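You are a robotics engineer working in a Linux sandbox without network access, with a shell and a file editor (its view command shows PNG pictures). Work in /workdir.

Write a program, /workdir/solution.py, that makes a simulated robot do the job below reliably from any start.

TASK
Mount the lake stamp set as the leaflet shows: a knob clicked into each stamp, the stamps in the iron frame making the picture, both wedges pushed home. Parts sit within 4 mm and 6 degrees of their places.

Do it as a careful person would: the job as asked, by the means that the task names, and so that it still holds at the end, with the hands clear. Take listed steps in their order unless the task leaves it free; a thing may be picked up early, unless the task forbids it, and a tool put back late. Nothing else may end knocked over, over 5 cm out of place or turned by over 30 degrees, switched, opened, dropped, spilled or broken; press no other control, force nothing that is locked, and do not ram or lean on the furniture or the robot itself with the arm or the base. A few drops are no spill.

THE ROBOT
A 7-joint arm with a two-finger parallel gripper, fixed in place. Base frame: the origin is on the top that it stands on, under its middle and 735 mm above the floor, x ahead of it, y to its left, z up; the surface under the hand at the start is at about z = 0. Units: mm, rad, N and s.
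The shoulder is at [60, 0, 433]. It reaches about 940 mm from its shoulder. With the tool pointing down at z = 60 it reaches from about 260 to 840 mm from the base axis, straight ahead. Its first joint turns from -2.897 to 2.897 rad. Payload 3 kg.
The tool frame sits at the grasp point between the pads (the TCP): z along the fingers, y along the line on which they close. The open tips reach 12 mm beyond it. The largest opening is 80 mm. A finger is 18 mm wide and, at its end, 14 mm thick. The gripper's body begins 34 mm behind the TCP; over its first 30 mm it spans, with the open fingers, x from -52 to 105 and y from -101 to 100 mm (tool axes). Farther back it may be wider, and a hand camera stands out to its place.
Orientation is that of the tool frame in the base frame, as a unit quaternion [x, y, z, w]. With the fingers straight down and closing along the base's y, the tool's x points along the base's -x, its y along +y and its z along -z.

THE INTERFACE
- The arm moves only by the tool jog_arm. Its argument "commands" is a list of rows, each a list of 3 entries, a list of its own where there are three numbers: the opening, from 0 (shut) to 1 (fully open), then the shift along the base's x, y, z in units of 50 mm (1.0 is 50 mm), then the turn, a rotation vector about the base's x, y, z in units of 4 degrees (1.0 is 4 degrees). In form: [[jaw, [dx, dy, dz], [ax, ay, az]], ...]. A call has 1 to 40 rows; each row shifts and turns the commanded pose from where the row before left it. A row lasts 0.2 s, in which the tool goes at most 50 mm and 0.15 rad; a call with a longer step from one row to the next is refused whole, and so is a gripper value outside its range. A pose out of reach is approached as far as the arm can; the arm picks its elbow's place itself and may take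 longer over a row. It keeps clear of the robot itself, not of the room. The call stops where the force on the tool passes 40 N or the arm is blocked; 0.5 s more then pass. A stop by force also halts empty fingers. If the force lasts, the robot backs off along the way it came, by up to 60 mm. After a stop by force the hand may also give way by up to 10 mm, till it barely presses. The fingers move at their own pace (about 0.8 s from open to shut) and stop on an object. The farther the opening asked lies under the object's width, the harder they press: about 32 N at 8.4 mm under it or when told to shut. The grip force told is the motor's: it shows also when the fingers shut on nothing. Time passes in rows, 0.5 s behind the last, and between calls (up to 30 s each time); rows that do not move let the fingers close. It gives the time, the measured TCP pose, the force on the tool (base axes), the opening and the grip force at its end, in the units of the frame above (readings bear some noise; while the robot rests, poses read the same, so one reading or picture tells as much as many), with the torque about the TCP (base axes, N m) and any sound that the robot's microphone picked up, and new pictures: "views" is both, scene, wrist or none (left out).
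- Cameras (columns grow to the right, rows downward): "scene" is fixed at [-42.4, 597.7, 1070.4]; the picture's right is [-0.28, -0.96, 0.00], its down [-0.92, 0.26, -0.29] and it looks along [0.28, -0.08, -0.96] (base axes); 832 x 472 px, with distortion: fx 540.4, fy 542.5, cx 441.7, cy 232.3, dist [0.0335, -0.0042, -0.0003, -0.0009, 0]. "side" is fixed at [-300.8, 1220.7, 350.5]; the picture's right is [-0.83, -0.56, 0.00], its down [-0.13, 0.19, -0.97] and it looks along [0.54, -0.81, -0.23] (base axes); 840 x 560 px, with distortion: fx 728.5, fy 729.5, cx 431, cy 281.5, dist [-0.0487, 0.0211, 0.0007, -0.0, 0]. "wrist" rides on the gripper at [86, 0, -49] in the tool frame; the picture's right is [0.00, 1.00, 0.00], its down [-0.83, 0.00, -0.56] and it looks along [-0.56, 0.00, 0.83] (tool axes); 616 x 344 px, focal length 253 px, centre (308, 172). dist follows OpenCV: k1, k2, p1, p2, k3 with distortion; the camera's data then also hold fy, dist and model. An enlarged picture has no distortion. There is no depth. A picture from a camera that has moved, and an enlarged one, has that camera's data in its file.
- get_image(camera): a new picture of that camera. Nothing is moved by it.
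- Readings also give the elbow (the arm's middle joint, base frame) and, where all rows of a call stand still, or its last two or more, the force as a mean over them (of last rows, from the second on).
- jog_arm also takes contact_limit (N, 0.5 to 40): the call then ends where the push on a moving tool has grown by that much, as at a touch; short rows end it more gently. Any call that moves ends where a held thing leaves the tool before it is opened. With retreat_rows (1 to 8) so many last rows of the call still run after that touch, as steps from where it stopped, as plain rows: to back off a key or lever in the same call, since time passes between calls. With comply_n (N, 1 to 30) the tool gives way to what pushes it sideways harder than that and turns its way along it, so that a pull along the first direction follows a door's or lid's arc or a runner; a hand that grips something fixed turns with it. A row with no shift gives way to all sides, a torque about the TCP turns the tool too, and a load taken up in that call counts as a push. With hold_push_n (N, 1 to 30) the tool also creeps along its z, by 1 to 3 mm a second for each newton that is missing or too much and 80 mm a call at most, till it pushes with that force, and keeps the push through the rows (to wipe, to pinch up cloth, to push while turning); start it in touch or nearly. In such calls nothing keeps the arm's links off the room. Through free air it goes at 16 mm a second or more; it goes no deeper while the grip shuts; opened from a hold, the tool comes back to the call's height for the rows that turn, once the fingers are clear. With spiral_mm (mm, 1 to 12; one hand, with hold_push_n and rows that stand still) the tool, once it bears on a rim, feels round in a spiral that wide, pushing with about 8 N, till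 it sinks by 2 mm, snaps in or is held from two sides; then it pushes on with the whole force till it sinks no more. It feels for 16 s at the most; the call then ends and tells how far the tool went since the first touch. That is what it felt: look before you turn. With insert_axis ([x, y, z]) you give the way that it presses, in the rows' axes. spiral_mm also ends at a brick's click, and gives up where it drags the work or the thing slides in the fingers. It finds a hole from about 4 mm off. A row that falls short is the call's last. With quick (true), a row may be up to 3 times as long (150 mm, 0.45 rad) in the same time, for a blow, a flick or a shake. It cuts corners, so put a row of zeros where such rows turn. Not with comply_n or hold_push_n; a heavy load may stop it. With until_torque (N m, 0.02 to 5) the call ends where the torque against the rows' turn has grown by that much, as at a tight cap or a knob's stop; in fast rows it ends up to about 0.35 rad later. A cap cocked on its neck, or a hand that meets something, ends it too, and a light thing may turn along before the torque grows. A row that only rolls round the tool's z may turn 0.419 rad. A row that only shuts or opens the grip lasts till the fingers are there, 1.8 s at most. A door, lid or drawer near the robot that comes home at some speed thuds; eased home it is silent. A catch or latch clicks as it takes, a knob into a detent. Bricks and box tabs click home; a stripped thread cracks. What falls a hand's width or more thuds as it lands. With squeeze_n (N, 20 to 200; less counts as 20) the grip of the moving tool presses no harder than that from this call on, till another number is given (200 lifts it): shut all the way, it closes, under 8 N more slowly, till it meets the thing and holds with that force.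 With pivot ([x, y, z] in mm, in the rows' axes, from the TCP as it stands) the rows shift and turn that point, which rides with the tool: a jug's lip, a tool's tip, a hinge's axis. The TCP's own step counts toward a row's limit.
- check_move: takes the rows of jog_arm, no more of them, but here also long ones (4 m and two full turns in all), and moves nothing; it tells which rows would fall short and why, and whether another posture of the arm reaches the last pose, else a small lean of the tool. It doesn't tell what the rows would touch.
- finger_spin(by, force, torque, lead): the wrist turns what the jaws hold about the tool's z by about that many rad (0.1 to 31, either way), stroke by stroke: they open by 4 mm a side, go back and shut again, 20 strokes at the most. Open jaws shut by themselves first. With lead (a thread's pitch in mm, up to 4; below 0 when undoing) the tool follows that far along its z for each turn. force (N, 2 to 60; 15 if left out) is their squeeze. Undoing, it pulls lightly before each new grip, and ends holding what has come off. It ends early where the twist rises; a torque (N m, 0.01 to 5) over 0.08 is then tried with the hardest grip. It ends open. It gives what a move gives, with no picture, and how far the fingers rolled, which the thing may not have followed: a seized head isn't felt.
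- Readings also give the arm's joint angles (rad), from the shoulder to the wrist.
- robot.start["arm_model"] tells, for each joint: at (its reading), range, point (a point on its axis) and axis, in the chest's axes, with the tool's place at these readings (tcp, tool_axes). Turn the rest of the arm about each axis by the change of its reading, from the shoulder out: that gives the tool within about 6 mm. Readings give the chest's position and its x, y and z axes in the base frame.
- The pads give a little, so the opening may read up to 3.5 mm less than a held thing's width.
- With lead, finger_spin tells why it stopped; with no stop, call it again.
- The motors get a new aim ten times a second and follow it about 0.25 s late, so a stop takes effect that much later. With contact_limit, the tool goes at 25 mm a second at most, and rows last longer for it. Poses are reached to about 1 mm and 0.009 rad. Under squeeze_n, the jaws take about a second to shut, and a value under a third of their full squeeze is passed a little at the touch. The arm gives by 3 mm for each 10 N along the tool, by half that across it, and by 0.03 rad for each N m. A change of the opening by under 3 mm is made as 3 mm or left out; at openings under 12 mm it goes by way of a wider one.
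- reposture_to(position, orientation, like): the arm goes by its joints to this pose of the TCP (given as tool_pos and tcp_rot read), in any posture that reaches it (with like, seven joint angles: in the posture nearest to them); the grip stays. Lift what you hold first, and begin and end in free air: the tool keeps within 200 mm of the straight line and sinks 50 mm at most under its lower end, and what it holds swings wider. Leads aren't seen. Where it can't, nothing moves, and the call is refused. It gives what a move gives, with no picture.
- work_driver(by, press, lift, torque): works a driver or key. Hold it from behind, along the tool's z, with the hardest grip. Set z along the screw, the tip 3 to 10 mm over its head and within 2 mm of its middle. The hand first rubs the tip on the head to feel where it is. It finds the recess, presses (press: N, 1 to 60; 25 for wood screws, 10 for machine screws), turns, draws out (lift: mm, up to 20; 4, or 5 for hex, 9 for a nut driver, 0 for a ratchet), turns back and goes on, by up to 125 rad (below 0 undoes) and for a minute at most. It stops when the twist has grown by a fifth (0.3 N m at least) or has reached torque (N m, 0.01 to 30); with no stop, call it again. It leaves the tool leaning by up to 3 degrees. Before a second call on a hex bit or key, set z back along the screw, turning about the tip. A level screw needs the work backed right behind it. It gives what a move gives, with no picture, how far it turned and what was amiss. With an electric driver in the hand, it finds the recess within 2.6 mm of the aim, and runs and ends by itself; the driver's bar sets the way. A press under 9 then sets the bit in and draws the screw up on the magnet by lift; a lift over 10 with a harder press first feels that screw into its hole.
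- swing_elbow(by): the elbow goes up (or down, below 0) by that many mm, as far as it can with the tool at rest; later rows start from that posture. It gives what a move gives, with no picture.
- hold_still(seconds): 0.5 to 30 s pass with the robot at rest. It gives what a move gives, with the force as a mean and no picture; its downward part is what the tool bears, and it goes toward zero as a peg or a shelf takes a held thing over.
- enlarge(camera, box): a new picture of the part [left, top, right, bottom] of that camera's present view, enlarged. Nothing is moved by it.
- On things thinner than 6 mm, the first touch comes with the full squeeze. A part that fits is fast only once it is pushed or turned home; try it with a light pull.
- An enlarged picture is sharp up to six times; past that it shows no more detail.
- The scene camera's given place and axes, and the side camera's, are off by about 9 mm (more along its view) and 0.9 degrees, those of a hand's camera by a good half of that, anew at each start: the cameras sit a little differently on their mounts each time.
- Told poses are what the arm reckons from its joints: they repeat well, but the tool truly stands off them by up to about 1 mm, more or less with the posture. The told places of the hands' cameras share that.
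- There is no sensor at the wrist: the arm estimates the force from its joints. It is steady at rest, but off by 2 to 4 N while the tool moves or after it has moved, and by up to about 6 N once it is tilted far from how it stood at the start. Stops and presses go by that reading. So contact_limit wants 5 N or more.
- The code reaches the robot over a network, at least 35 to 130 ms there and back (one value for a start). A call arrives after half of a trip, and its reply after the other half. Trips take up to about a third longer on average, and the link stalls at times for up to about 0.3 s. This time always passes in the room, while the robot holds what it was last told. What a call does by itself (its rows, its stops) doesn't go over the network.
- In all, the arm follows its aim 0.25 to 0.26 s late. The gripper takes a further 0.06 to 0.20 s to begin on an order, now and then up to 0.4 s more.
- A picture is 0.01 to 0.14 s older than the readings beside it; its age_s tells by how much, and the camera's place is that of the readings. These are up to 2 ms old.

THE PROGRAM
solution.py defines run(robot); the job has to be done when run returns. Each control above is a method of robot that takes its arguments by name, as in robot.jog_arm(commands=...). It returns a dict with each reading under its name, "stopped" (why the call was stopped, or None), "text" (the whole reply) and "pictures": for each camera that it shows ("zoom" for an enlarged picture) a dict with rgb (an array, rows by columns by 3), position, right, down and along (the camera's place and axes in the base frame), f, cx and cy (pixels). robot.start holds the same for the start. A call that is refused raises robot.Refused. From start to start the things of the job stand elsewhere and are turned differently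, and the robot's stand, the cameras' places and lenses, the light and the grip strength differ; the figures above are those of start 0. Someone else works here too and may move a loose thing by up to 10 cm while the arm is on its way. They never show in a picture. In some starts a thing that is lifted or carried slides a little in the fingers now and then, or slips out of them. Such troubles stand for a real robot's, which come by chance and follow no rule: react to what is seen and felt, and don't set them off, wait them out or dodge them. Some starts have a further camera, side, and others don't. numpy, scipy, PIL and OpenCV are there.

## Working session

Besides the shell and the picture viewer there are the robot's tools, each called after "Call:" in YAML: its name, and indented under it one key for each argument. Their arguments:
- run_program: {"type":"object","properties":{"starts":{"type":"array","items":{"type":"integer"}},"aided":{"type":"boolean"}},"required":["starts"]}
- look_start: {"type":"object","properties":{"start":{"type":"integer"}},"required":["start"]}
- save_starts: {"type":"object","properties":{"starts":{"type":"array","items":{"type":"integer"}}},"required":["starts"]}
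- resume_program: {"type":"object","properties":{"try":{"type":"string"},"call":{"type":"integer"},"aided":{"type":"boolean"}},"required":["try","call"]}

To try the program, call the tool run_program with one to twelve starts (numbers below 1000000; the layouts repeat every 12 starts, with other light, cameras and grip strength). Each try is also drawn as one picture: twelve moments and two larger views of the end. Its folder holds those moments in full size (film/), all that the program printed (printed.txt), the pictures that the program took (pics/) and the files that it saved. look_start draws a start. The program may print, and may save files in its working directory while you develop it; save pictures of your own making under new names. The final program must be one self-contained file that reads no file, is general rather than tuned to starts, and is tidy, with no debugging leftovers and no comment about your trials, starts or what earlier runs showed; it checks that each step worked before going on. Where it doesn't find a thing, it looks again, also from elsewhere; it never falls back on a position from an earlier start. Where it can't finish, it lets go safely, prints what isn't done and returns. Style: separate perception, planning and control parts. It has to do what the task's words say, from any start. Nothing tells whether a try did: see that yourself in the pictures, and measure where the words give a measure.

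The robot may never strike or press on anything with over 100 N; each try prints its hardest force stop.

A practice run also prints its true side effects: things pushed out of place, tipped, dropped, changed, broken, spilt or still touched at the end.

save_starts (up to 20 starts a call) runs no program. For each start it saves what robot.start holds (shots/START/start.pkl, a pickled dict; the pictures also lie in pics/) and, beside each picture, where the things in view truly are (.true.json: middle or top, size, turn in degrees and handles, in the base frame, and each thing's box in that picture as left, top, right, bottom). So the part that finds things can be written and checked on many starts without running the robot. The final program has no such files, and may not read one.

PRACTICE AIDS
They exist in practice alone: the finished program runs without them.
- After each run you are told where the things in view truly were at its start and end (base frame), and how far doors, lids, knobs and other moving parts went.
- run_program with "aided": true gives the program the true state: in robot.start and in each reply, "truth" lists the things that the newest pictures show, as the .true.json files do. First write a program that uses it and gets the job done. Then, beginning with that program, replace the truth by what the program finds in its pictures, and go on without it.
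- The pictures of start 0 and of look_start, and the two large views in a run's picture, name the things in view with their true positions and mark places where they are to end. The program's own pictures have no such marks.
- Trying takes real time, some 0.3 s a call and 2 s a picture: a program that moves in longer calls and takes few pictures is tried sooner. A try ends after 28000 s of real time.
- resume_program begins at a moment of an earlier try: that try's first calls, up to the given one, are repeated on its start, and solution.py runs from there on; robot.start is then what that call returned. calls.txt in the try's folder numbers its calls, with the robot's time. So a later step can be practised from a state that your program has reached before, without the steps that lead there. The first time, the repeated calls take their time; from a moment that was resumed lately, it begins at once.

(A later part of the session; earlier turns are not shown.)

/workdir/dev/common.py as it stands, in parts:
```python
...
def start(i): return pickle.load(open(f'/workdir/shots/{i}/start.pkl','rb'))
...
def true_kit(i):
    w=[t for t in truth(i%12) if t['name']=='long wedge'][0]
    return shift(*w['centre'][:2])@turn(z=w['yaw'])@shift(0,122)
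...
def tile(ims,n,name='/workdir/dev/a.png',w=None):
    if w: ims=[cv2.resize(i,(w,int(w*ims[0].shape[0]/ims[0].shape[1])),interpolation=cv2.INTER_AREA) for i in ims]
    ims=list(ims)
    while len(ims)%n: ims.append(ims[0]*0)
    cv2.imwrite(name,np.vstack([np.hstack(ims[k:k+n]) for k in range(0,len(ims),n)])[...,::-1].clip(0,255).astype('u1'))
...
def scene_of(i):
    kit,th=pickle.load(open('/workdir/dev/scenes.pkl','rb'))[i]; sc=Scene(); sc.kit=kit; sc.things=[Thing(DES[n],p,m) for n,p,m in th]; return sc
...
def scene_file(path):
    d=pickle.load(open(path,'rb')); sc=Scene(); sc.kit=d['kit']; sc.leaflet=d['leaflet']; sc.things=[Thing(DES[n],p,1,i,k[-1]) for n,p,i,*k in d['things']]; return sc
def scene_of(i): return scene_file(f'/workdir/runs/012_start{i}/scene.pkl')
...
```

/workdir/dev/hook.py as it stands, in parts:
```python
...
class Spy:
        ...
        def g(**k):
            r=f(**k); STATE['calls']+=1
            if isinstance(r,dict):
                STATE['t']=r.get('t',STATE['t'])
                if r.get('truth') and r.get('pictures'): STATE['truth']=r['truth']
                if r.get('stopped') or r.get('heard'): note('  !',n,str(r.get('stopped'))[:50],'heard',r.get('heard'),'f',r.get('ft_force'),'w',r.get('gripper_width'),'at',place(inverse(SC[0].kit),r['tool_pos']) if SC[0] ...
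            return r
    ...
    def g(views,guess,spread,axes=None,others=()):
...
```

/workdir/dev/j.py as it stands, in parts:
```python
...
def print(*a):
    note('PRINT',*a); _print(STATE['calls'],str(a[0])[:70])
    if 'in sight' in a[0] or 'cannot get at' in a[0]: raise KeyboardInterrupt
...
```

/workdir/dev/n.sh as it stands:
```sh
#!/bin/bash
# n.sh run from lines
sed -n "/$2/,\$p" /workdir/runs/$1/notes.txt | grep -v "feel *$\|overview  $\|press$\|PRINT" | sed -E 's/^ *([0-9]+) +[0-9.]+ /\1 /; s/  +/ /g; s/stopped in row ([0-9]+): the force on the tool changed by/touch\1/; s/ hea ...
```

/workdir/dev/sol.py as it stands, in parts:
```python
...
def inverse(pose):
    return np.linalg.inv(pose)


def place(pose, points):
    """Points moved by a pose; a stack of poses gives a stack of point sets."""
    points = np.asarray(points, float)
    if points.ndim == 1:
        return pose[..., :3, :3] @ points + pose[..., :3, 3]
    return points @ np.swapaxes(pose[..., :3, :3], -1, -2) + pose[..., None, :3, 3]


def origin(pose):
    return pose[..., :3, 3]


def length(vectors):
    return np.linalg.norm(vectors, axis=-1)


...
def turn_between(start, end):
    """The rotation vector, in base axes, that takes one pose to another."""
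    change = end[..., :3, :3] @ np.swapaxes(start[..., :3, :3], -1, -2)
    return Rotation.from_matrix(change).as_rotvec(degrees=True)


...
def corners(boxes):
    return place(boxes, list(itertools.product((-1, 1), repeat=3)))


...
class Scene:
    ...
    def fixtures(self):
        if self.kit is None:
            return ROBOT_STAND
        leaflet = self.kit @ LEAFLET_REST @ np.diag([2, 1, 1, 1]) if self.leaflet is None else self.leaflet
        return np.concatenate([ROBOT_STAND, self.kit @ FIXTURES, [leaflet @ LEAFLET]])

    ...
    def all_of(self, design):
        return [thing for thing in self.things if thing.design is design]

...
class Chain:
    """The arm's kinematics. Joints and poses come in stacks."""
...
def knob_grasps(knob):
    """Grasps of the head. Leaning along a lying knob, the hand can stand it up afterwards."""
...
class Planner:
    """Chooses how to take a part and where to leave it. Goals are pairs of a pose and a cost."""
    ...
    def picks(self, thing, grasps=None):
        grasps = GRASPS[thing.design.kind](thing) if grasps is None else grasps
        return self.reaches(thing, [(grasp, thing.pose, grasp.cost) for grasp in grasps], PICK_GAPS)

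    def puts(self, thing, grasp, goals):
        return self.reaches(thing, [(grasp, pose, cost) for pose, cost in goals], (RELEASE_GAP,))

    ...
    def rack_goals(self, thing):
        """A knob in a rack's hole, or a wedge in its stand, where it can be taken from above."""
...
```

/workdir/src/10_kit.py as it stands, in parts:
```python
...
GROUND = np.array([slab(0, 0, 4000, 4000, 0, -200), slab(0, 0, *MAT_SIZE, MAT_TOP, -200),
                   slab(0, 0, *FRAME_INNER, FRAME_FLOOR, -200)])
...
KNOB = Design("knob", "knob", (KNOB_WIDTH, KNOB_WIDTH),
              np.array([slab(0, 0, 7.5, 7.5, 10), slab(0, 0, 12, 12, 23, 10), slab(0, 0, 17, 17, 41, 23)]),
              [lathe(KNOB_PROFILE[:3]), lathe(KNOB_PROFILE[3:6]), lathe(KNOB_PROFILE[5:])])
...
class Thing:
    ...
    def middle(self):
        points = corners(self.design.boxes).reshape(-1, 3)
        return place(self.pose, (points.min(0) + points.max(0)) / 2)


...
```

```bash
cd /workdir; dev/n.sh 022_start1 "^ 78[0-9]" 45; echo; dev/n.sh 022_start2 "^ 6[0-9][0-9].*peak knob" 30; echo;  dev/n.sh 022_start16 "^ 74[0-9]" 22
```

```text
780 feel -> 0.2 f [ 0.5 -0.3 3.1] w 60.8
782 set_stamp 
785 fit check_held bay m0.75 at [ 52.2 -37.7 87. ] tilt 2.7 moved [-0.7 -0. 0.6] 2.8 err [ 0.4 -0.2 1. ] tt 2 SLIDE [ 0.2 1.1 -0.3] #82
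787 feel -> 1.1 f [-1.1 -0.8 1.4] w 46.8
796 fit inspect bay m0.95 at [ 52.8 -39.1 20.7] tilt 1.0 moved [-2.3 -0.6 -0.3] 1.5 err [0. 0.2 0.7] tt 0 #83
796 ===== ripple knob
796 scene 25
796 relay knob
796 grip knob cost 6.1 open 42.6 tilt 20
800 fit check knob m0.86 at [-257.7 95.2 13.4] tilt 81.0 moved [ 4.6 -2.5 -0. ] 4.4 err [-0.2 -0.1 0.3] tt 81 #84
802 ! jog_arm stopped in row 11: the force on the tool changed b f [-0.1, -0.2, 2.7] w 42.8 at [-262.8 101.3 26.6]
802 feel -> 4.9 f [-0.1 -0.2 2.7] w 42.8
803 SETBACK in grip the fingers have met something at the knob
803 SETBACK in relay the fingers have met something at the knob
803 ===== ripple knob
809 fit inspect knob m0.89 at [-258.1 95.2 13.1] tilt 80.7 moved [-0.1 0.4 -0.3] 3.9 err [-0.3 0.3 0.1] tt 81 #85
809 scene 26
809 relay knob
809 grip knob cost 7.4 open 46.6 tilt 20
813 fit check knob m0.84 at [188.3 100.5 13.4] tilt 81.0 moved [ 0.4 0.1 -0. ] 0.6 #86
815 feel -> 0.3 f [ 1.2 -1.7 3.1] w 46.8
817 lay_down
821 ! jog_arm touch8 f [-0.6, 0.3, 1.4] w 40.0 at [172.3 -19.8 24.4]
821 feel -> 0.3 f [-0.6 0.3 1.4] w 40.0
829 fit inspect knob m0.88 at [174.1 -20.2 12.7] tilt 80.9 moved [ 0.3 -0.4 -1.4] 8.6 #87
829 ===== ripple knob
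829 scene 27
829 relay knob
829 grip knob cost 1.1 open 31.0 tilt 40
834 fit check knob m0.87 at [174.1 -20.2 13.3] tilt 81.0 moved [-0.1 -0.1 -0. ] 0.4 #88
836 feel -> 1.2 f [ 1.4 -1.4 2.3] w 31.0
838 lay_down
842 feel -> 0.4 f [-0.9 -0.9 1.9] w 15.5
850 fit inspect knob m0.87 at [173.9 -19.9 12.6] tilt 81.8 moved [ 0.4 0.6 -1.4] 4.5 #89
850 ===== ripple knob
850 scene 28
850 relay knob
850 grip knob cost 0.8 open 31.0 tilt 40
854 fit check knob m0.85 at [173.8 -20.3 13.3] tilt 81.0 moved [-0.6 0. -0. ] 0.2 #90
856 feel -> 1.0 f [-0.1 -0.6 1.3] w 31.3
858 lay_down
862 feel -> 0.5 f [-0.5 1.2 1. ] w 15.5
870 fit inspect knob m0.88 at [174.6 -20. 12.4] tilt 81.7 moved [ 0.3 -0.1 -1.7] 1.1 #91
870 ===== ripple knob
870 scene 29

607 ===== peak knob
607 scene 18
607 relay knob
607 grip knob cost 1.1 open 31.0 tilt 15
611 fit check knob m0.92 at [-173.4 54.6 13.4] tilt 81.0 moved [-0. 0.2 -0. ] 0.0 err [ 0.4 -0.7 1.2] tt 81 #64
613 feel -> 0.5 f [ 0.4 1.3 -1.3] w 31.2
615 lay_down
619 ! jog_arm touch8 f [0.1, 0.6, 0.5] w 15.6 at [-164. 48.8 20.9]
619 feel -> 0.7 f [0.1 0.6 0.5] w 15.6
627 fit inspect knob m0.91 at [-174.5 54.7 12.8] tilt 81.4 moved [ 0. 1. -1.3] 2.5 err [0.6 0.4 0.6] tt 81 #65
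627 ===== peak knob
627 scene 19
627 relay knob
627 grip knob cost 0.8 open 31.0 tilt 45
631 fit check knob m0.91 at [-174.4 54.7 13.4] tilt 81.0 moved [-0.2 -0.1 -0. ] 0.2 err [0.6 0.3 1.2] tt 81 #66
633 feel -> 0.7 f [ 0.1 2.1 -0.9] w 30.6
635 lay_down
639 feel -> 0.6 f [ 1. 3. -0.4] w 15.6
647 fit inspect knob m0.92 at [-173.2 54.4 13.1] tilt 80.9 moved [-0.3 -0.3 -1. ] 3.6 err [0.3 0.1 0.9] tt 81 #67
647 ===== peak knob
647 scene 20
647 relay knob
647 grip knob cost 0.8 open 31.0 tilt 45
651 fit check knob m0.91 at [-173.4 54.5 13.4] tilt 81.0 moved [ 0. 0.3 -0. ] 0.4 err [0.4 0.3 1.2] tt 81 #68
653 feel -> 0.5 f [ 0.6 1.9 -0.6] w 30.6
655 lay_down
659 feel -> 0.7 f [1.3 2.4 0.6] w 15.6
667 fit inspect knob m0.89 at [-173.8 54.1 12.4] tilt 81.7 moved [-0.6 0.3 -1.7] 1.5 err [0. 0.7 0.2] tt 81 #69
667 ===== peak knob
667 scene 21

740 feel -> 0.6 f [-0.6 -0.3 0.7] w 60.8
742 set_stamp 
745 fit check_held bay m0.71 at [ 53.2 -36.8 85.5] tilt 1.3 moved [ 0.3 0. -0.2] 1.4 err [-0.4 0. 0.1] tt 2 SLIDE [-0. -0.8 -0.3] #79
747 feel -> 0.8 f [-0.4 1.6 1.1] w 47.0
756 fit inspect bay m0.96 at [ 53.3 -36.9 19.7] tilt 0.1 moved [ 0.3 -0.2 -1.3] 0.5 err [-0.6 -0.1 -0.7] tt 0 #80
756 ===== ripple knob
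756 scene 24
756 relay knob
756 grip knob cost 6.2 open 51.3 tilt 0
760 fit check knob m0.19 at [215.2 87.7 13.4] tilt 81.0 moved [ 0. 0.5 -0. ] 0.5 #81
760 SETBACK in grip the knob is not where it was
760 SETBACK in relay the knob is not where it was
760 ===== ripple knob
770 fit inspect knob m0.50 at [213.3 89.6 8.9] tilt 116.6 moved [ 3.7 0.3 -4.5] 40.4 #82
770 scene 25
770 relay knob
770 grip knob cost 6.2 open 51.3 tilt 0
775 fit check knob m0.13 at [214.9 87.8 13.4] tilt 81.0 moved [ 0.1 0.5 -0. ] 0.3 #83
775 SETBACK in grip the knob is not where it was
775 SETBACK in relay the knob is not where it was
775 ===== ripple knob
785 fit inspect knob m0.84 at [215.4 87.8 12.4] tilt 81.2 moved [-0.1 0.7 -1. ] 7.4 #84
```

```bash
cd /workdir; dev/n.sh 022_start3 "^ 58[0-9]" 130
```

```text
581 click_knob trunk
585 fit check trunk m0.99 at [-60.3 1.9 20.2] tilt 0.3 moved [ 0.4 -0. 0. ] 0.1 err [ 0.5 0. -0.1] tt 0 #61
587 feel -> 2.1 f [-1.7 -3.4 4.9] w 15.7
590 ! jog_arm None heard snap f [-2.4, -4.1, 15.2] w 15.7 at [-60.6 2.5 57.8]
591 press -> True z 57.9 f [-2.2 -3.2 8.2]
593 ===== hillside knob
593 scene 17
593 relay knob
593 grip knob cost 4.9 open 26.4 tilt 15
597 fit check knob m0.63 at [149.3 151.5 13.3] tilt 81.1 moved [ 0.2 -1.7 -0.1] 4.0 #62
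599 feel -> 0.2 f [-0.2 0.3 0.5] w 26.7
601 lay_down
606 ! jog_arm touch3 f [-0.6, -1.7, 0.2] w 15.1 at [183. -29.2 38. ]
606 feel -> 14.0 f [-0.6 -1.7 0.2] w 15.1
607 SETBACK in lay_down something lies where the knob was to go
607 SETBACK in relay something lies where the knob was to go
607 ===== hillside knob
608 lay_down
611 ! jog_arm stopped in row 4: the held thing left the tool; th f [-0.4, -0.8, 0.2] w 0.0 at [-165.6 -128.7 64.4]
611 SETBACK in feel the part has slipped out of the fingers
611 SETBACK in lay_down the part has slipped out of the fingers
611 ===== hillside knob
622 fit inspect knob m0.89 at [-180.7 -119.9 12.2] tilt 81.7 moved [-0.1 0. -1.1] 8.0 #63
622 scene 18
622 grip knob cost 1.4 open 31.0 tilt 15
626 fit check knob m0.80 at [-180.2 -119.7 13.3] tilt 80.9 moved [-0. -0.4 -0.1] 0.2 #64
628 feel -> 0.5 f [-0.6 -0.4 0.5] w 30.7
630 stand
634 feel -> 0.3 f [-1.2 -1.5 -0.2] w 15.4
636 grip knob cost 0.8 open 31.0 tilt 0
640 fit check knob m0.89 at [-166.2 126.3 28.5] tilt 0.0 moved [ 1.3 1.2 -0. ] 0.9 #65
642 feel -> 0.9 f [-0.3 -1.1 1.2] w 31.6
644 click_knob hillside
648 fit check hillside m0.96 at [ 1.4 0.7 20.5] tilt 0.3 moved [-0.3 0.1 0. ] 0.1 err [0.2 0.3 0.2] tt 0 #66
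650 feel -> 1.7 f [-1. -2.1 6.2] w 15.7
653 ! jog_arm None heard snap f [-1.4, -3.2, 13.6] w 15.7 at [ 0.3 0.3 58.4]
654 press -> True z 58.5 f [-1.3 -2.7 6.1]
656 ===== peak knob
656 scene 19
656 relay knob
656 grip knob cost 6.1 open 55.3 tilt 20
661 fit check knob m0.88 at [-151.1 151.7 13.3] tilt 81.0 moved [ 0.6 0.2 -0. ] 0.6 err [-0.6 -0.4 1. ] tt 81 #67
663 feel -> 0.3 f [ 0.4 -1.6 0.1] w 55.7
666 SETBACK in grip the fingers have missed the knob
666 SETBACK in relay the fingers have missed the knob
666 ===== peak knob
672 fit inspect knob m0.86 at [-147. 148.3 12.9] tilt 81.1 moved [-3.4 -4.1 -0.4] 10.8 err [-1. -0.5 0.6] tt 81 #68
672 scene 20
672 relay knob
672 grip knob cost 6.2 open 46.6 tilt 0
676 fit check knob m0.83 at [-147. 147.8 13.3] tilt 81.0 moved [-0.4 0.1 -0.1] 0.6 err [-1.5 -0.5 1. ] tt 81 #69
678 feel -> 0.6 f [-0.3 -2.3 0.4] w 46.1
680 lay_down
685 ! jog_arm touch3 f [-0.1, -1.4, 0.1] w 15.7 at [-165.9 -119.7 32.9]
685 feel -> 13.4 f [-0.1 -1.4 0.1] w 15.7
686 SETBACK in lay_down something lies where the knob was to go
686 SETBACK in relay something lies where the knob was to go
686 ===== peak knob
687 lay_down
692 ! jog_arm touch4 f [0.6, -0.2, 0.6] w 15.7 at [-182.6 -120.9 31.5]
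692 feel -> 12.1 f [ 0.6 -0.2 0.6] w 15.7
693 SETBACK in lay_down something lies where the knob was to go
693 ===== peak knob
694 lay_down
698 ! jog_arm touch5 f [-0.2, -0.7, -0.1] w 15.7 at [-179.1 -38.1 29.7]
698 feel -> 10.2 f [-0.2 -0.7 -0.1] w 15.7
706 fit inspect knob m0.35 at [-173.3 -45.3 9.4] tilt 61.3 moved [-0.6 -1.2 -4.7] 27.4 err [ 2.5 -5.9 -4.9] tt 90 #70
706 scene 21
706 grip knob cost 1.6 open 31.0 tilt 15
710 fit check knob m0.73 at [-179.4 -47.8 13.4] tilt 81.1 moved [ 0.8 0.1 -0. ] 1.6 err [-0. 0.1 -0.9] tt 90 #71
712 feel -> 0.8 f [-0.1 -1.9 1.1] w 30.7
714 stand
718 ! jog_arm touch8 f [-0.7, -1.8, 1.0] w 15.4 at [-216.1 119.4 52.6]
718 feel -> 8.8 f [-0.7 -1.8 1. ] w 15.4
718 feel_for_hole
720 SETBACK in stand the knob has missed its rack
720 ===== peak knob
721 ===== putting back
721 stand
725 ! jog_arm stopped in row 10: the force on the tool changed b f [-1.3, -1.0, 0.6] w 15.4 at [-168.6 120.6 50. ]
725 feel -> 6.2 f [-1.3 -1. 0.6] w 15.4
725 feel_for_hole
727 SETBACK in stand the knob has missed its rack
727 lay_down
731 feel -> 0.8 f [ 0.9 -1.7 2.4] w 15.4
739 fit inspect knob m0.89 at [-171.5 -66.7 12.4] tilt 81.3 moved [ 2.8 -2.2 -2.2] 5.6 err [-0.9 0.3 -0.9] tt 81 #72
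739 scene 22
739 grip knob cost 1.0 open 31.0 tilt 40
744 fit check knob m0.88 at [-171.6 -66.2 13.3] tilt 81.0 moved [ 0.3 -0.1 -0. ] 0.2 err [-0.5 0.4 0. ] tt 81 #73
746 feel -> 0.6 f [0.6 0.1 0.6] w 30.4
748 stand
752 ! jog_arm stopped in row 10: the force on the tool changed b f [-0.4, -0.3, 0.9] w 15.4 at [-211.4 119.2 52.5]
752 feel -> 7.4 f [-0.4 -0.3 0.9] w 15.4
752 feel_for_hole
754 SETBACK in stand the knob has missed its rack
754 ===== peak knob
755 ===== putting back
755 stand
760 ! jog_arm touch7 f [-0.8, -0.9, 0.0] w 15.4 at [150. 64.8 53.1]
760 feel -> 8.0 f [-0.8 -0.9 0. ] w 15.4
760 feel_for_hole
761 ! jog_arm stopped in row 5: it sank and bears again, or is h f [-0.6, -1.4, -1.0] w 15.4 at [147.8 61.6 42.9]
769 fit inspect knob m0.89 at [154.3 55.8 26.6] tilt 0.9 moved [-4.2 0.8 -1.9] 4.2 err [-0.9 0.4 -1.7] tt 0 #74
769 scene 23
769 grip knob cost 0.8 open 31.0 tilt 1
773 fit check knob m0.80 at [154.5 56.5 26.6] tilt 0.9 moved [ 0.7 -0.2 -0. ] 2.0 err [-0.2 0.2 -1.7] tt 0 #75
775 feel -> 1.0 f [-0.3 -2.2 -0.1] w 31.6
777 click_knob peak
780 fit check peak m0.93 at [56.3 -2.2 20.1] tilt 0.2 moved [-3.5 0.4 -0. ] 0.4 err [ 0.3 0.4 -0.2] tt 0 #76
782 feel -> 1.0 f [-0.3 -1. 0.5] w 15.7
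787 ! jog_arm None heard snap f [0.8, -3.1, 13.8] w 15.7 at [55.6 -2.6 55.6]
788 press -> True z 55.9 f [ 0.8 -1. 1.3]
790 ===== ripple stamp
790 scene 24
790 relay ripple
790 grip ripple cost 2.8 open 45.0 tilt 1
794 fit check ripple m0.96 at [269.9 -36.2 15.5] tilt 1.2 moved [-1.6 -0.4 -0. ] 0.9 err [-0.1 -0.2 0.2] tt 0 #77
796 feel -> 0.8 f [-0.1 -0.8 1. ] w 44.7
798 lay_down
802 feel -> 1.4 f [-0.3 -0.2 1. ] w 30.2
810 fit inspect ripple m0.97 at [174.6 -44.6 15.4] tilt 0.8 moved [ 0.4 -0.6 -1.2] 1.1 err [-0.3 0.2 0.1] tt 0 #78
810 ===== ripple stamp
810 scene 25
810 grip ripple cost 1.1 open 57.0 tilt 1
815 fit check ripple m0.97 at [175. -44.5 15.4] tilt 0.8 moved [ 0.1 -0.4 -0. ] 0.6 err [-0.2 -0.2 0.1] tt 0 #79
817 feel -> 0.7 f [ 0.1 -1.6 0. ] w 57.4
819 set_stamp 
822 fit check_held ripple m0.70 at [-61.8 -37.6 79.7] tilt 0.5 moved [-0.2 -0. -0.6] 0.7 err [-0. -0.4 0.4] tt 0 SLIDE [ 0.4 0.2 -1.1] #80
824 feel -> 0.8 f [-0.1 -0.8 0.1] w 42.9
833 fit inspect ripple m0.96 at [-62.7 -38.9 20. ] tilt 1.6 moved [-1.9 0.5 -1. ] 1.6 err [-0.3 -0.5 -0.3] tt 0 #81
```

```bash
cd /workdir/dev; ls ../runs/012_start*/scene.pkl | wc -l; cat > lay.py <<'EOF'
from common import *
ims=[]
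for i in (0,13,14,15,16,17,6,19,20,21,22,23):
    sc=scene_of(i); pl=Planner(Chain(start(i)),sc); ik=inverse(sc.kit); K=0.8
    im=np.full((int(440*K),int(820*K),3),255,'u1')
    def poly(p,col,fill=True):
        q=place(ik,p)[:,:2]*(K,-K)+(410*K,250*K); h=cv2.convexHull(q.astype('f4')); h=np.round(h*16).astype('i4')
        cv2.fillConvexPoly(im,h,col,cv2.LINE_AA,4) if fill else cv2.polylines(im,[h],True,col,1,cv2.LINE_AA,4)
    poly(corners(sc.kit@GROUND[1]),(235,225,210))
    for b in sc.fixtures()[:-2]: poly(corners(b),(150,150,150))
    poly(place(sc.leaflet,[(-210,0,0),(210,0,0),(210,0,8),(-210,0,8)]),(0,0,255))
    for t in sc.things:
        if t.design is not KNOB:
            for h in t.hulls: poly(h,(120,200,120) if t.design.kind=='stamp' else (230,200,0))
    allt=sc.things; out=[]
    for t in sc.all_of(KNOB):
        sc.things=[t]+[o for o in allt if o.design.kind=='wedge']
        G=[g for g in knob_grasps(t) if g.width<24]
        p=pl.picks(t,G); p2=pl.picks(t); c=(0,0,0) if p else (255,140,0) if p2 else (255,0,0)
        for h in t.hulls: poly(h,c)
        if not p: out.append(str(place(ik,t.middle)[:2].round())+' r%.0f'%length(t.middle[:2]))
    sc.things=allt
    cv2.putText(im,'%d (%d)'%(i,i%12),(5,20),0,.6,(0,0,0),2); ims.append(im); print(i,*out)
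tile(ims,3)
EOF
python3 lay.py
```

```text
12
0 [259.  93.] r434
13 [-259.   92.] r795 [189.  99.] r472
14 [-191.  151.] r692 [-301.  152.] r778 [247. 181.] r492 [118. 164.] r514
15 [-210.   96.] r755 [256. 108.] r448 [265. 169.] r501
16 [-228.   96.] r790 [-272.   91.] r828 [215.  87.] r432
17 [-136.  152.] r726 [245.  87.] r431
6
19 [-151.   96.] r706 [267. 156.] r490 [363.  61.] r374
20 [-251.  216.] r857
21 [-359.   62.] r850 [224.  93.] r403
22 [175.  32.] r423 [238. 159.] r503
23 [119.  56.] r477 [217.  92.] r450
```

View /workdir/dev/a.png

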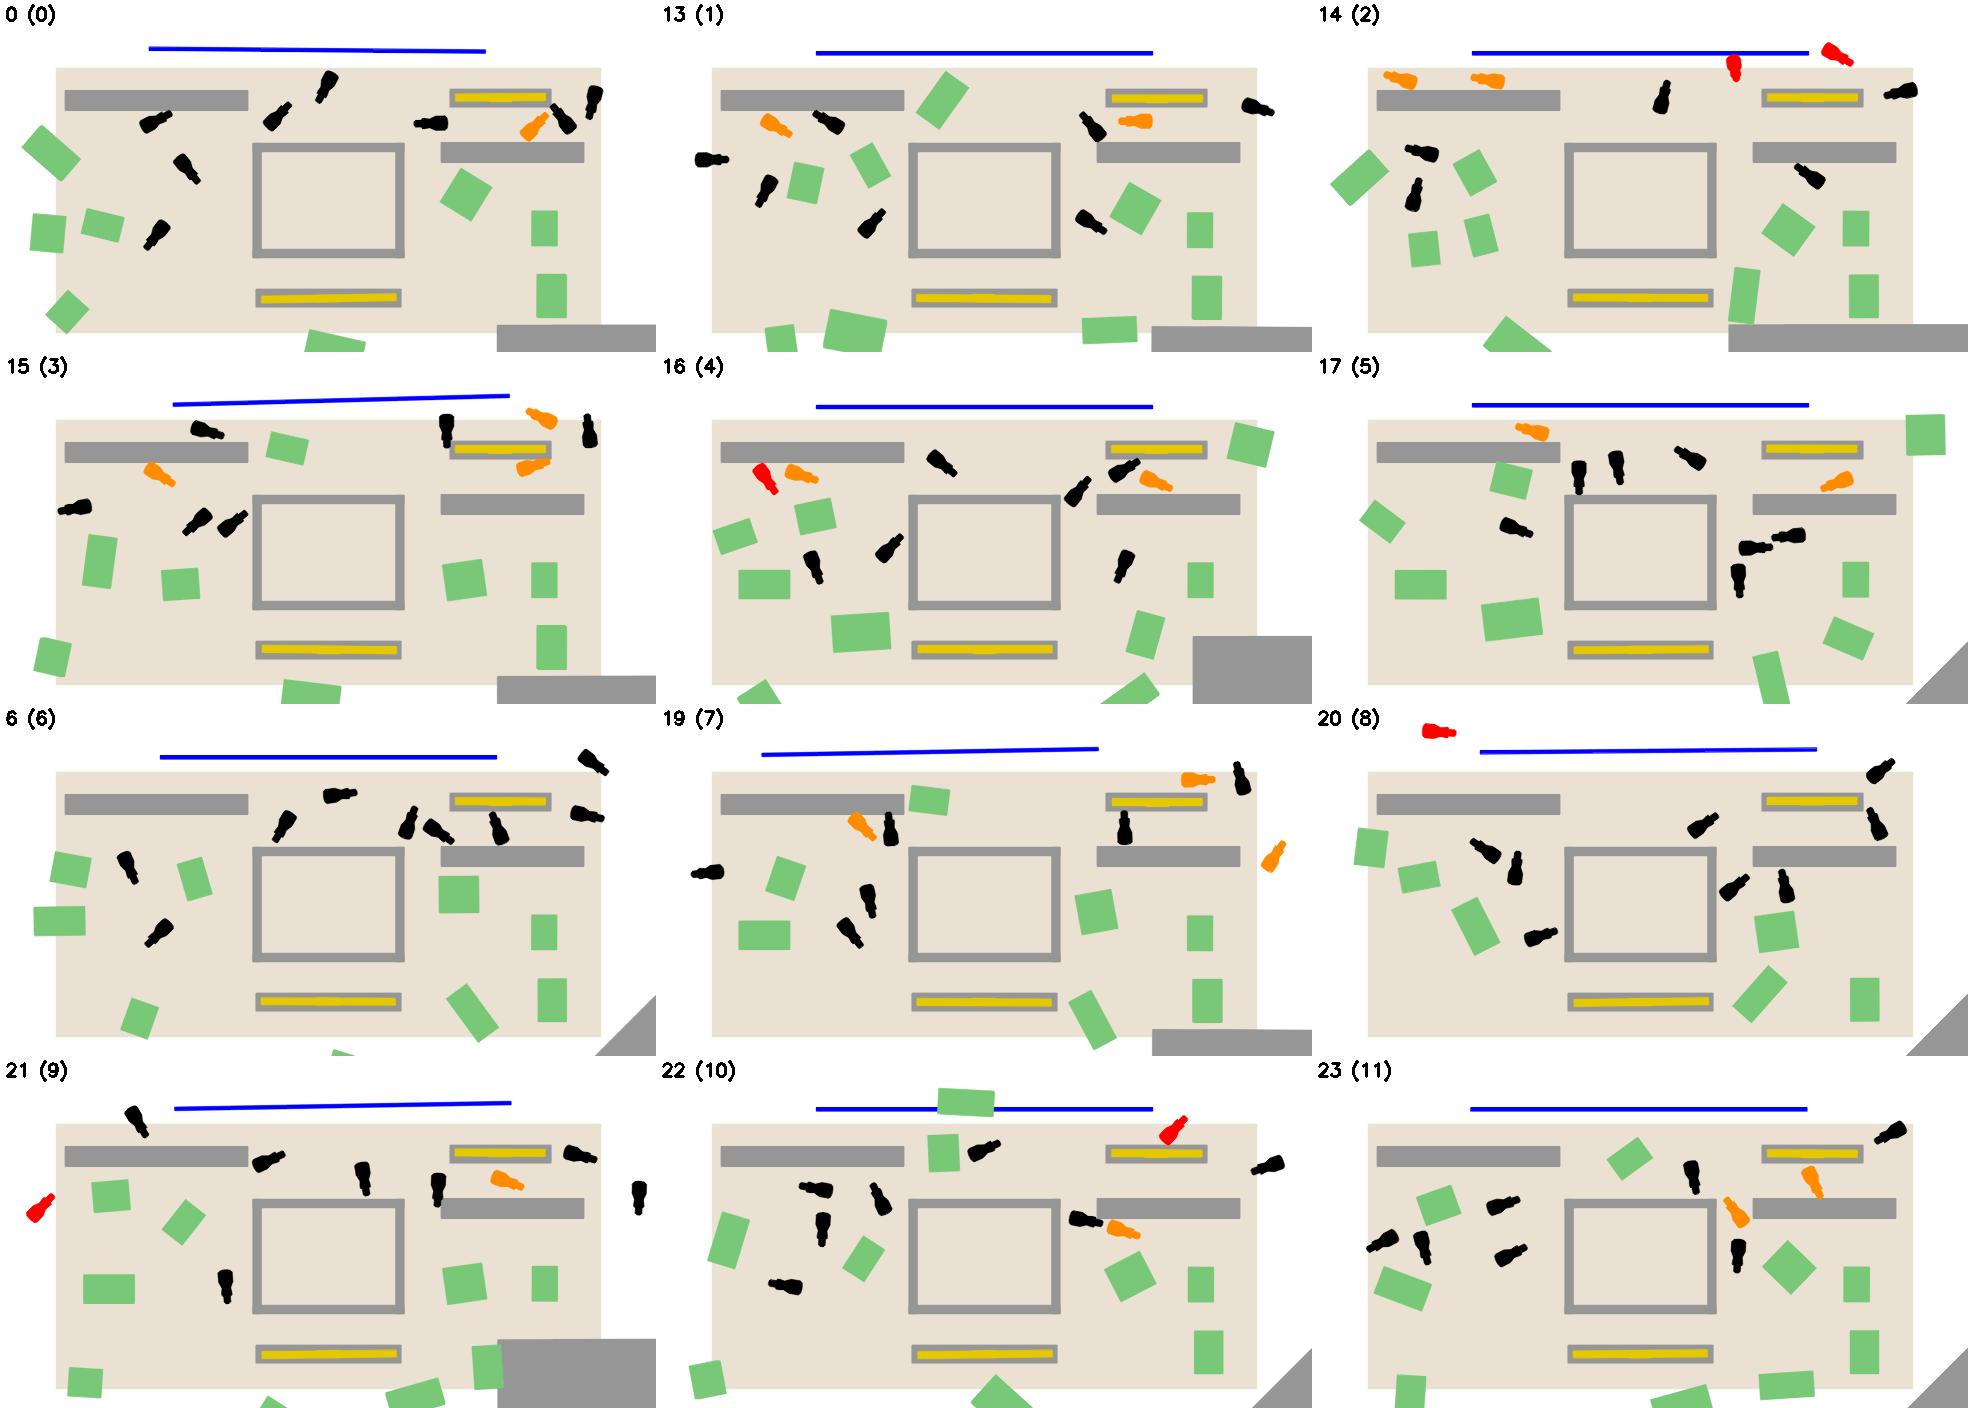

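```bash
cd /workdir; dev/n.sh 022_start3 "^ 91[0-9]" 150 | grep -v "scene\|=====\|SETBACK in relay\|click_knob\|press" | cut -c1-120 | head -75; cd dev; cat > d1.py <<'EOF'
from common import *
for run,k,i in (('022_start1',28,1),('022_start2',20,2)):
    sc=scene_file(f'/workdir/runs/{run}/scene{k}.pkl'); pl=Planner(Chain(start(i)),sc)
    t=min(sc.all_of(KNOB),key=pl.effort); g=pl.rack_goals(t); print(len(g), sorted({tuple(place(inverse(sc.kit),origin(p)).round()) for p,c in g}))
    for p in pl.picks(t,[x for x in knob_grasps(t) if x.cost<2])[:14]:
        print('%.2f'%p.cost,(p.tool[:3,2]@t.pose[:3,2]).round(2),len(pl.puts(t,p.grasp,g)),end=' | ')
    print()
EOF
python3 d1.py
```

```text
918 fit inspect bay m0.96 at [ 51.6 -41.2 20.6] tilt 0.6 moved [-0. 0.1 -0.4] 0.6 err [0.3 0.1 0.3] tt 0 #91
918 relay knob
918 grip knob cost 6.4 open 51.1 tilt 0
922 fit check knob m0.73 at [263.7 168.2 10.7] tilt 64.9 moved [-0.8 2.5 -0.1] 7.2 #92
924 feel -> 0.9 f [-0.9 -0.4 0.4] w 51.9
927 SETBACK in grip the fingers have missed the knob
934 fit inspect knob m0.78 at [263.9 170. 0.7] tilt 13.0 moved [ 1.8 -0.2 -10. ] 57.1 #93
934 grip knob cost 6.2 open 30.9 tilt 0
938 fit check knob m0.76 at [264.9 177.9 8.5] tilt 67.0 moved [ 0.1 0.1 -0.1] 0.4 #94
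940 feel -> 0.9 f [ 0.3 -0.7 -0.1] w 30.4
942 stand
946 ! jog_arm touch8 f [0.8, -1.3, -0.1] w 15.4 at [309.1 65.1 52.7]
946 feel -> 8.0 f [ 0.8 -1.3 -0.1] w 15.4
946 feel_for_hole
947 ! jog_arm stopped in row 5: it sank and bears again, or is h f [1.4, -0.1, 0.3] w 15.4 at [306.2 61.9 42.1]
949 grip knob cost 1.1 open 31.0 tilt 0
953 fit check knob m0.80 at [303.6 59.1 28.5] tilt 0.0 moved [-0.9 1.4 -0. ] 0.2 #95
955 feel -> 0.8 f [-0.5 -0.9 0.2] w 31.6
960 fit check ripple m0.97 at [-62.6 -38.4 20. ] tilt 1.6 moved [ 0.5 -0.2 -0. ] 0.0 err [ 0.2 -0.7 -0.3] tt 0 #96
962 feel -> 1.8 f [ 1.3 -1.1 3.3] w 15.7
965 ! jog_arm None heard snap f [-0.6, -3.0, 11.6] w 15.7 at [-62.9 -39.6 57.2]
968 relay knob
968 grip knob cost 7.4 open 49.4 tilt 20
972 fit check knob m0.00 at [-210.8 97.7 13.3] tilt 81.0 moved [ 1.7 0.8 -0.1] 0.3 #97
972 SETBACK in grip the knob is not where it was
982 fit inspect knob m0.90 at [-200.2 28. 12.8] tilt 83.7 moved [ 0.3 -0.3 -0.6] 3.5 err [-0.2 -0.1 -0.5] tt 81 #98
982 grip knob cost 1.0 open 31.0 tilt 45
986 fit check knob m0.90 at [-200. 28. 13.4] tilt 81.0 moved [-0.1 -0.1 0. ] 0.3 err [-0.2 -0.3 0.1] tt 81 #99
988 feel -> 0.4 f [ 0.9 -1. -1.4] w 30.7
990 stand
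994 ! jog_arm touch8 f [0.0, -0.7, 1.6] w 15.7 at [-164. 118.7 53.2]
994 feel -> 8.4 f [ 0. -0.7 1.6] w 15.7
994 feel_for_hole
996 SETBACK in stand the knob has missed its rack
997 stand
1002 ! jog_arm touch8 f [-1.4, -0.7, -0.9] w 15.7 at [148. 62.9 52.5]
1002 feel -> 7.7 f [-1.4 -0.7 -0.9] w 15.7
1002 feel_for_hole
1003 ! jog_arm stopped in row 5: it sank and bears again, or is h f [-1.7, -0.8, -0.4] w 15.7 at [146. 60.3 42.5]
1011 fit inspect knob m0.89 at [153.3 57.4 27.1] tilt 1.3 moved [-2.6 1.7 -1.4] 5.7 err [-0.2 -0.7 -1.2] tt 0 #100
1011 grip knob cost 0.8 open 31.0 tilt 0
1015 fit check knob m0.83 at [153.8 57.1 28.4] tilt 0.0 moved [-0.5 -0.8 -0. ] 3.3 err [-0.6 -1.2 0.1] tt 0 #101
1017 feel -> 0.7 f [ 0.6 -0.8 -0.9] w 30.7
1022 fit check shore m0.97 at [ -6.9 -38.9 20.8] tilt 0.2 moved [-0.1 0.4 -0. ] 0.2 err [-0.4 -0.4 0.5] tt 0 #102
1024 feel -> 1.5 f [-0.8 -0.8 2.1] w 15.7
1028 ! jog_arm None heard snap f [-2.5, -4.5, 15.4] w 15.7 at [ -7.6 -39.2 57.1]
1031 relay knob
1031 grip knob cost 9.1 open 55.3 tilt 0
1035 fit check knob m0.67 at [254.5 107.5 13.4] tilt 81.0 moved [-1. 1.6 -0. ] 1.9 #103
1037 feel -> 0.6 f [ 0.2 -0.6 -1.5] w 55.7
1040 SETBACK in grip the fingers have missed the knob
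1046 fit inspect knob m0.88 at [258.8 106.8 12.9] tilt 79.2 moved [-0.7 -4.3 -0.5] 4.9 #104
1046 relay knob
1046 grip knob cost 7.8 open 55.3 tilt 0
1050 fit check knob m0.82 at [259.3 106.4 13.3] tilt 81.0 moved [-0.3 -0.5 -0.1] 0.5 #105
1052 feel -> 1.1 f [ 1. -1.1 -0.5] w 55.4
1055 SETBACK in grip the fingers have missed the knob
1061 fit inspect knob m0.87 at [263.4 108. 13. ] tilt 81.1 moved [ 1.6 -4.1 -0.3] 3.0 #106
1061 relay knob
1061 grip knob cost 6.1 open 55.6 tilt 0
1065 fit check knob m0.88 at [263.3 108.7 13.4] tilt 81.0 moved [ 0.6 0.2 -0. ] 0.6 #107
1067 feel -> 0.7 f [ 0.4 -0.9 0.2] w 55.4
1069 lay_down
1073 feel -> 0.5 f [ 0.3 -1.5 -1.4] w 40.0
1081 fit inspect knob m0.89 at [173.6 -19.3 13.4] tilt 80.8 moved [ 0.2 0.7 -0.7] 0.9 #108
1081 grip knob cost 1.7 open 31.0 tilt 15
1085 fit check knob m0.85 at [173.7 -18.9 13.3] tilt 81.0 moved [ 0.4 -0.1 -0. ] 0.6 #109
1087 feel -> 0.5 f [ 1.4 -0.5 0.2] w 31.0
1089 stand
1091 ! jog_arm stopped in row 40: the held thing left the tool; t f [1.0, -1.7, -1.5] w 0.0 at [255.2 53.6 115. ]
1091 SETBACK in stand the part has slipped out of the fingers
1102 fit inspect knob m0.88 at [233.8 21.6 13.2] tilt 82.0 moved [-0. -0.3 -0.2] 6.0 #110
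1102 relay knob
1102 grip knob cost 0.9 open 27.0 tilt 30
1107 fit check knob m0.89 at [233.7 21.7 13.4] tilt 81.0 moved [ 0.1 0.1 -0. ] 0.2 #111
252 [(np.float64(-215.0), np.float64(125.0), np.float64(8.0)), (np.float64(-215.0), np.float64(125.0), np.float64(10.0)), (np.float64(-165.0), np.float64(125.0), np.float64(8.0)), (np.float64(-165.0), np.float64(125.0), np.float64(10.0)), (np.float64(-115.0), np.float64(125.0), np.float64(8.0)), (np.float64(-115.0), np.float64(125.0), np.float64(10.0)), (np.float64(155.0), np.float64(60.0), np.float64(8.0)), (np.float64(155.0), np.float64(60.0), np.float64(10.0)), (np.float64(205.0), np.float64(60.0), np.float64(8.0)), (np.float64(205.0), np.float64(60.0), np.float64(10.0)), (np.float64(255.0), np.float64(60.0), np.float64(8.0)), (np.float64(255.0), np.float64(60.0), np.float64(10.0)), (np.float64(305.0), np.float64(60.0), np.float64(8.0)), (np.float64(305.0), np.float64(60.0), np.float64(10.0))]
0.80 0.52 0 | 0.90 0.36 0 | 1.09 0.1 0 | 1.45 -0.16 0 | 1.45 0.52 0 | 1.54 -0.16 0 | 1.55 0.36 0 | 1.61 0.1 0 | 1.69 0.59 0 | 1.74 0.1 0 | 1.89 0.59 0 | 2.05 0.49 0 | 2.05 0.52 0 | 2.05 0.52 0 | 
324 [(np.float64(-315.0), np.float64(125.0), np.float64(8.0)), (np.float64(-315.0), np.float64(125.0), np.float64(10.0)), (np.float64(-265.0), np.float64(125.0), np.float64(8.0)), (np.float64(-265.0), np.float64(125.0), np.float64(10.0)), (np.float64(-215.0), np.float64(125.0), np.float64(8.0)), (np.float64(-215.0), np.float64(125.0), np.float64(10.0)), (np.float64(-165.0), np.float64(125.0), np.float64(8.0)), (np.float64(-165.0), np.float64(125.0), np.float64(10.0)), (np.float64(-115.0), np.float64(125.0), np.float64(8.0)), (np.float64(-115.0), np.float64(125.0), np.float64(10.0)), (np.float64(155.0), np.float64(60.0), np.float64(8.0)), (np.float64(155.0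), np.float64(60.0), np.float64(10.0)), (np.float64(205.0), np.float64(60.0), np.float64(8.0)), (np.float64(205.0), np.float64(60.0), np.float64(10.0)), (np.float64(255.0), np.float64(60.0), np.float64(8.0)), (np.float64(255.0), np.float64(60.0), np.float64(10.0)), (np.float64(305.0), np.float64(60.0), np.float64(8.0)), (np.float64(305.0), np.float64(60.0), np.float64(10.0))]
0.75 0.59 0 | 0.80 0.52 0 | 0.90 0.36 0 | 1.05 0.1 0 | 1.05 -0.41 0 | 1.20 -0.16 0 | 1.33 0.66 0 | 1.35 0.1 0 | 1.40 0.59 0 | 1.45 0.52 0 | 1.54 -0.16 0 | 1.55 0.36 0 | 1.70 0.1 0 | 1.70 -0.41 0 | 
```

```bash
cd /workdir; grep "fit" runs/022_start3/notes.txt | grep -v knob | grep "^ *[2-5][0-9][0-9] " | sed -E 's/  +/ /g' | cut -c1-130 | head -40; grep '!' runs/022_start3/notes.txt | head -12 | cut -c1-170; cd dev; python3 -c "
from common import *
for i in (1,2,3,16):
    sc=scene_file(f'/workdir/runs/022_start{i}/end.pkl'); d=inverse(true_kit(i))@sc.kit; print(i,origin(d),turn_between(true_kit(i),sc.kit))
"
```

```text
 201 312.9 fit inspect cloud m0.94 at [-345.1 -130.7 14.2] tilt 15.7 moved [-0. -2.5 0.4] 15.1 err [ 0.2 0. -0.1] tt 16 #19
 205 317.3 fit check treetop m0.96 at [-286.3 -10.6 15.9] tilt 0.8 moved [0.5 0.3 0. ] 0.1 err [0.3 0. 0.6] tt 0 #20
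 222 343.0 fit inspect treetop m0.84 at [-275. -0.1 15.6] tilt 0.6 moved [ 0.4 -0. 1.6] 1.0 err [-0.2 -0.3 0.3] tt 0 #21
 226 348.0 fit check treetop m0.95 at [-275.1 -0.2 15.6] tilt 0.6 moved [-0.1 0.1 0. ] 0.2 err [-0.4 -0.2 0.3] tt 0 #22
 233 360.8 fit check_held treetop m0.69 at [-52.4 43.2 80.9] tilt 0.7 moved [ 0.2 -0.1 -0. ] 0.7 err [ 0.8 0. -0.4] tt 1 SLIDE [-0
 244 379.3 fit inspect treetop m0.95 at [-52.7 42.5 20.1] tilt 0.7 moved [-0.8 0.5 -0.9] 0.7 err [ 0.1 0.4 -0.2] tt 0 #24
 248 388.4 fit check cloud m0.93 at [-345.1 -130.9 14.2] tilt 15.7 moved [-0.2 -0. 0. ] 0.3 err [ 0. -0. -0.1] tt 16 #25
 264 418.8 fit inspect cloud m0.95 at [-173.5 -119.5 15.4] tilt 0.3 moved [ 0.5 -0.5 -2. ] 3.7 err [-0.8 0.3 0.1] tt 0 #26
 268 428.2 fit check cloud m0.98 at [-173.3 -119. 15.4] tilt 0.3 moved [ 0.5 -0.1 0. ] 0.0 err [-0.3 0.2 0.1] tt 0 #27
 275 440.9 fit check_held cloud m0.75 at [ 0.7 43.3 81.7] tilt 0.2 moved [-0. -0. -0.] 0.0 err [-0.2 -0. 0.4] tt 1 SLIDE [-0.2 -0.
 286 456.6 fit inspect cloud m0.96 at [ 0.8 43.2 20.4] tilt 0.2 moved [-0. -0. -0.6] 0.5 err [-0.2 -0.1 0.1] tt 0 #29
 291 468.7 fit check bird m0.96 at [ 280.2 -118.9 15.2] tilt 1.6 moved [ 0.4 -0.5 -0. ] 0.1 err [ 0.2 -0.4 -0.1] tt 0 #30
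 307 496.3 fit inspect bird m0.94 at [-173.8 -120.2 15.1] tilt 1.1 moved [-0.2 -0.2 -2.1] 1.0 err [-0.4 -0.4 -0.2] tt 0 #31
 311 505.7 fit check bird m0.81 at [-173.8 -120.3 15.1] tilt 1.1 moved [-0.2 0. -0. ] 0.0 err [-0.6 -0.4 -0.2] tt 0 #32
 318 517.5 fit check_held bird m0.80 at [48.8 43. 82.2] tilt 1.1 moved [-0.1 -0.3 0.1] 1.1 err [-0.6 -0.1 -0.1] tt 1 SLIDE [-0.5 0
 329 535.6 fit inspect bird m0.93 at [48.4 43. 20.4] tilt 0.8 moved [-0.3 0.3 -0.6] 1.0 err [-0.6 0.2 0.1] tt 0 #34
 354 587.7 fit check treetop m0.95 at [-52.7 42.2 20.1] tilt 0.7 moved [-0.3 -0. 0. ] 0.2 err [-0.2 0.4 -0.2] tt 0 #37
 409 703.1 fit check cloud m0.97 at [ 0.1 43.2 20.4] tilt 0.2 moved [-0.1 0.6 0. ] 0.2 err [-0.3 0.5 0.1] tt 0 #42
 462 804.8 fit check bird m0.90 at [48.4 43.2 20.4] tilt 0.8 moved [0.2 0. 0. ] 0.4 err [-0.3 0.3 0.1] tt 0 #47
 475 830.6 fit check trunk m0.99 at [170. -34.5 15.5] tilt 0.2 moved [ 0. -0.1 0. ] 0.1 err [-0.2 -0.2 0.2] tt 0 #48
 482 842.7 fit check_held trunk m0.84 at [-58.9 1.6 82.1] tilt 0.5 moved [-0.1 0. -0.1] 0.3 err [-0.8 -0.4 -0.2] tt 0 SLIDE [ 0.5 
 493 863.1 fit inspect trunk m0.99 at [-60.3 1.6 20.2] tilt 0.3 moved [ 0.3 1.1 -0.8] 0.3 err [ 0.2 0. -0.1] tt 0 #50
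 497 868.3 fit check hillside m0.95 at [ -23. -186.8 12.5] tilt 7.4 moved [-0.4 0.1 -0. ] 0.0 err [-0.2 -0.1 0.2] tt 8 #51
 504 885.7 fit check_held hillside m0.73 at [ 2.1 1.7 85.4] tilt 0.2 moved [-0. 0. -0.] 0.1 err [ 0.2 -0.4 0.1] tt 0 SLIDE [ 0.5 0
 515 905.4 fit inspect hillside m0.95 at [ 1.5 1. 20.5] tilt 0.3 moved [-0.3 0.3 -0.5] 0.4 err [0.5 0.2 0.2] tt 0 #53
 519 911.6 fit check peak m0.75 at [-185.3 -40.1 15. ] tilt 0.3 moved [0.2 0.1 0. ] 0.1 err [-0.3 0. -0.3] tt 0 #54
 536 937.6 fit inspect peak m0.92 at [-178.4 -1.1 15. ] tilt 0.1 moved [-0.4 -0.7 1.5] 1.0 err [-0.3 0.1 -0.3] tt 0 #55
 540 942.7 fit check peak m0.91 at [-178.2 -1.2 15. ] tilt 0.1 moved [-0.2 -0.2 0. ] 0.2 err [-0.5 -0.1 -0.3] tt 0 #56
 548 960.4 fit check_held peak m0.63 at [56.8 2.2 84.3] tilt 4.1 moved [ 1.1 -0. -1.8] 4.3 err [ 0.7 -0.1 -0. ] tt 4 SLIDE [ 0.1 -
 559 979.0 fit inspect peak m0.94 at [56.6 1.3 20.1] tilt 0.2 moved [-0.6 0.1 -0.9] 0.2 err [-0.3 0.1 -0.2] tt 0 #58
 585 1035.9 fit check trunk m0.99 at [-60.3 1.9 20.2] tilt 0.3 moved [ 0.4 -0. 0. ] 0.1 err [ 0.5 0. -0.1] tt 0 #61
 211  326.9   ! jog_arm stopped in row 4: the held thing left the tool; th heard None f [0.1, -0.2, -0.6] w 0.0 at [-259.6   11.2   84.7]
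 360  597.5   ! jog_arm None heard snap f [-0.3, -3.5, 15.9] w 15.7 at [-53.4  41.9  58.6]
 414  711.9   ! jog_arm None heard snap f [-1.2, -1.8, 13.9] w 15.4 at [-0.4 43.2 59.5]
 429  745.5   ! jog_arm stopped in row 8: the force on the tool changed by heard None f [0.3, -0.4, 0.5] w 15.7 at [-166.3 -120.5   19.4]
 467  813.7   ! jog_arm None heard snap f [-0.5, -1.7, 11.3] w 15.7 at [47.6 43.7 57.4]
 525  921.3   ! jog_arm stopped in row 4: the held thing left the tool; th heard None f [-0.3, -0.7, -1.2] w 0.0 at [-137.2  -14.8  114.3]
 590 1044.7   ! jog_arm None heard snap f [-2.4, -4.1, 15.2] w 15.7 at [-60.6   2.5  57.8]
 606 1079.8   ! jog_arm stopped in row 3: the force on the tool changed by heard None f [-0.6, -1.7, 0.2] w 15.1 at [183.  -29.2  38. ]
 611 1087.8   ! jog_arm stopped in row 4: the held thing left the tool; th heard None f [-0.4, -0.8, 0.2] w 0.0 at [-165.6 -128.7   64.4]
 653 1171.2   ! jog_arm None heard snap f [-1.4, -3.2, 13.6] w 15.7 at [ 0.3  0.3 58.4]
 685 1238.2   ! jog_arm stopped in row 3: the force on the tool changed by heard None f [-0.1, -1.4, 0.1] w 15.7 at [-165.9 -119.7   32.9]
 692 1255.6   ! jog_arm stopped in row 4: the force on the tool changed by heard None f [0.6, -0.2, 0.6] w 15.7 at [-182.6 -120.9   31.5]
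1 [-0.07  0.01  0.99] [0.  0.  0.1]
2 [ 0.05 -0.28  0.82] [ 0.    0.   -0.05]
3 [ 0.29 -0.48  0.7 ] [ 0.    0.   -0.07]
16 [-0.26 -0.63  0.55] [ 0.    0.   -0.04]
```

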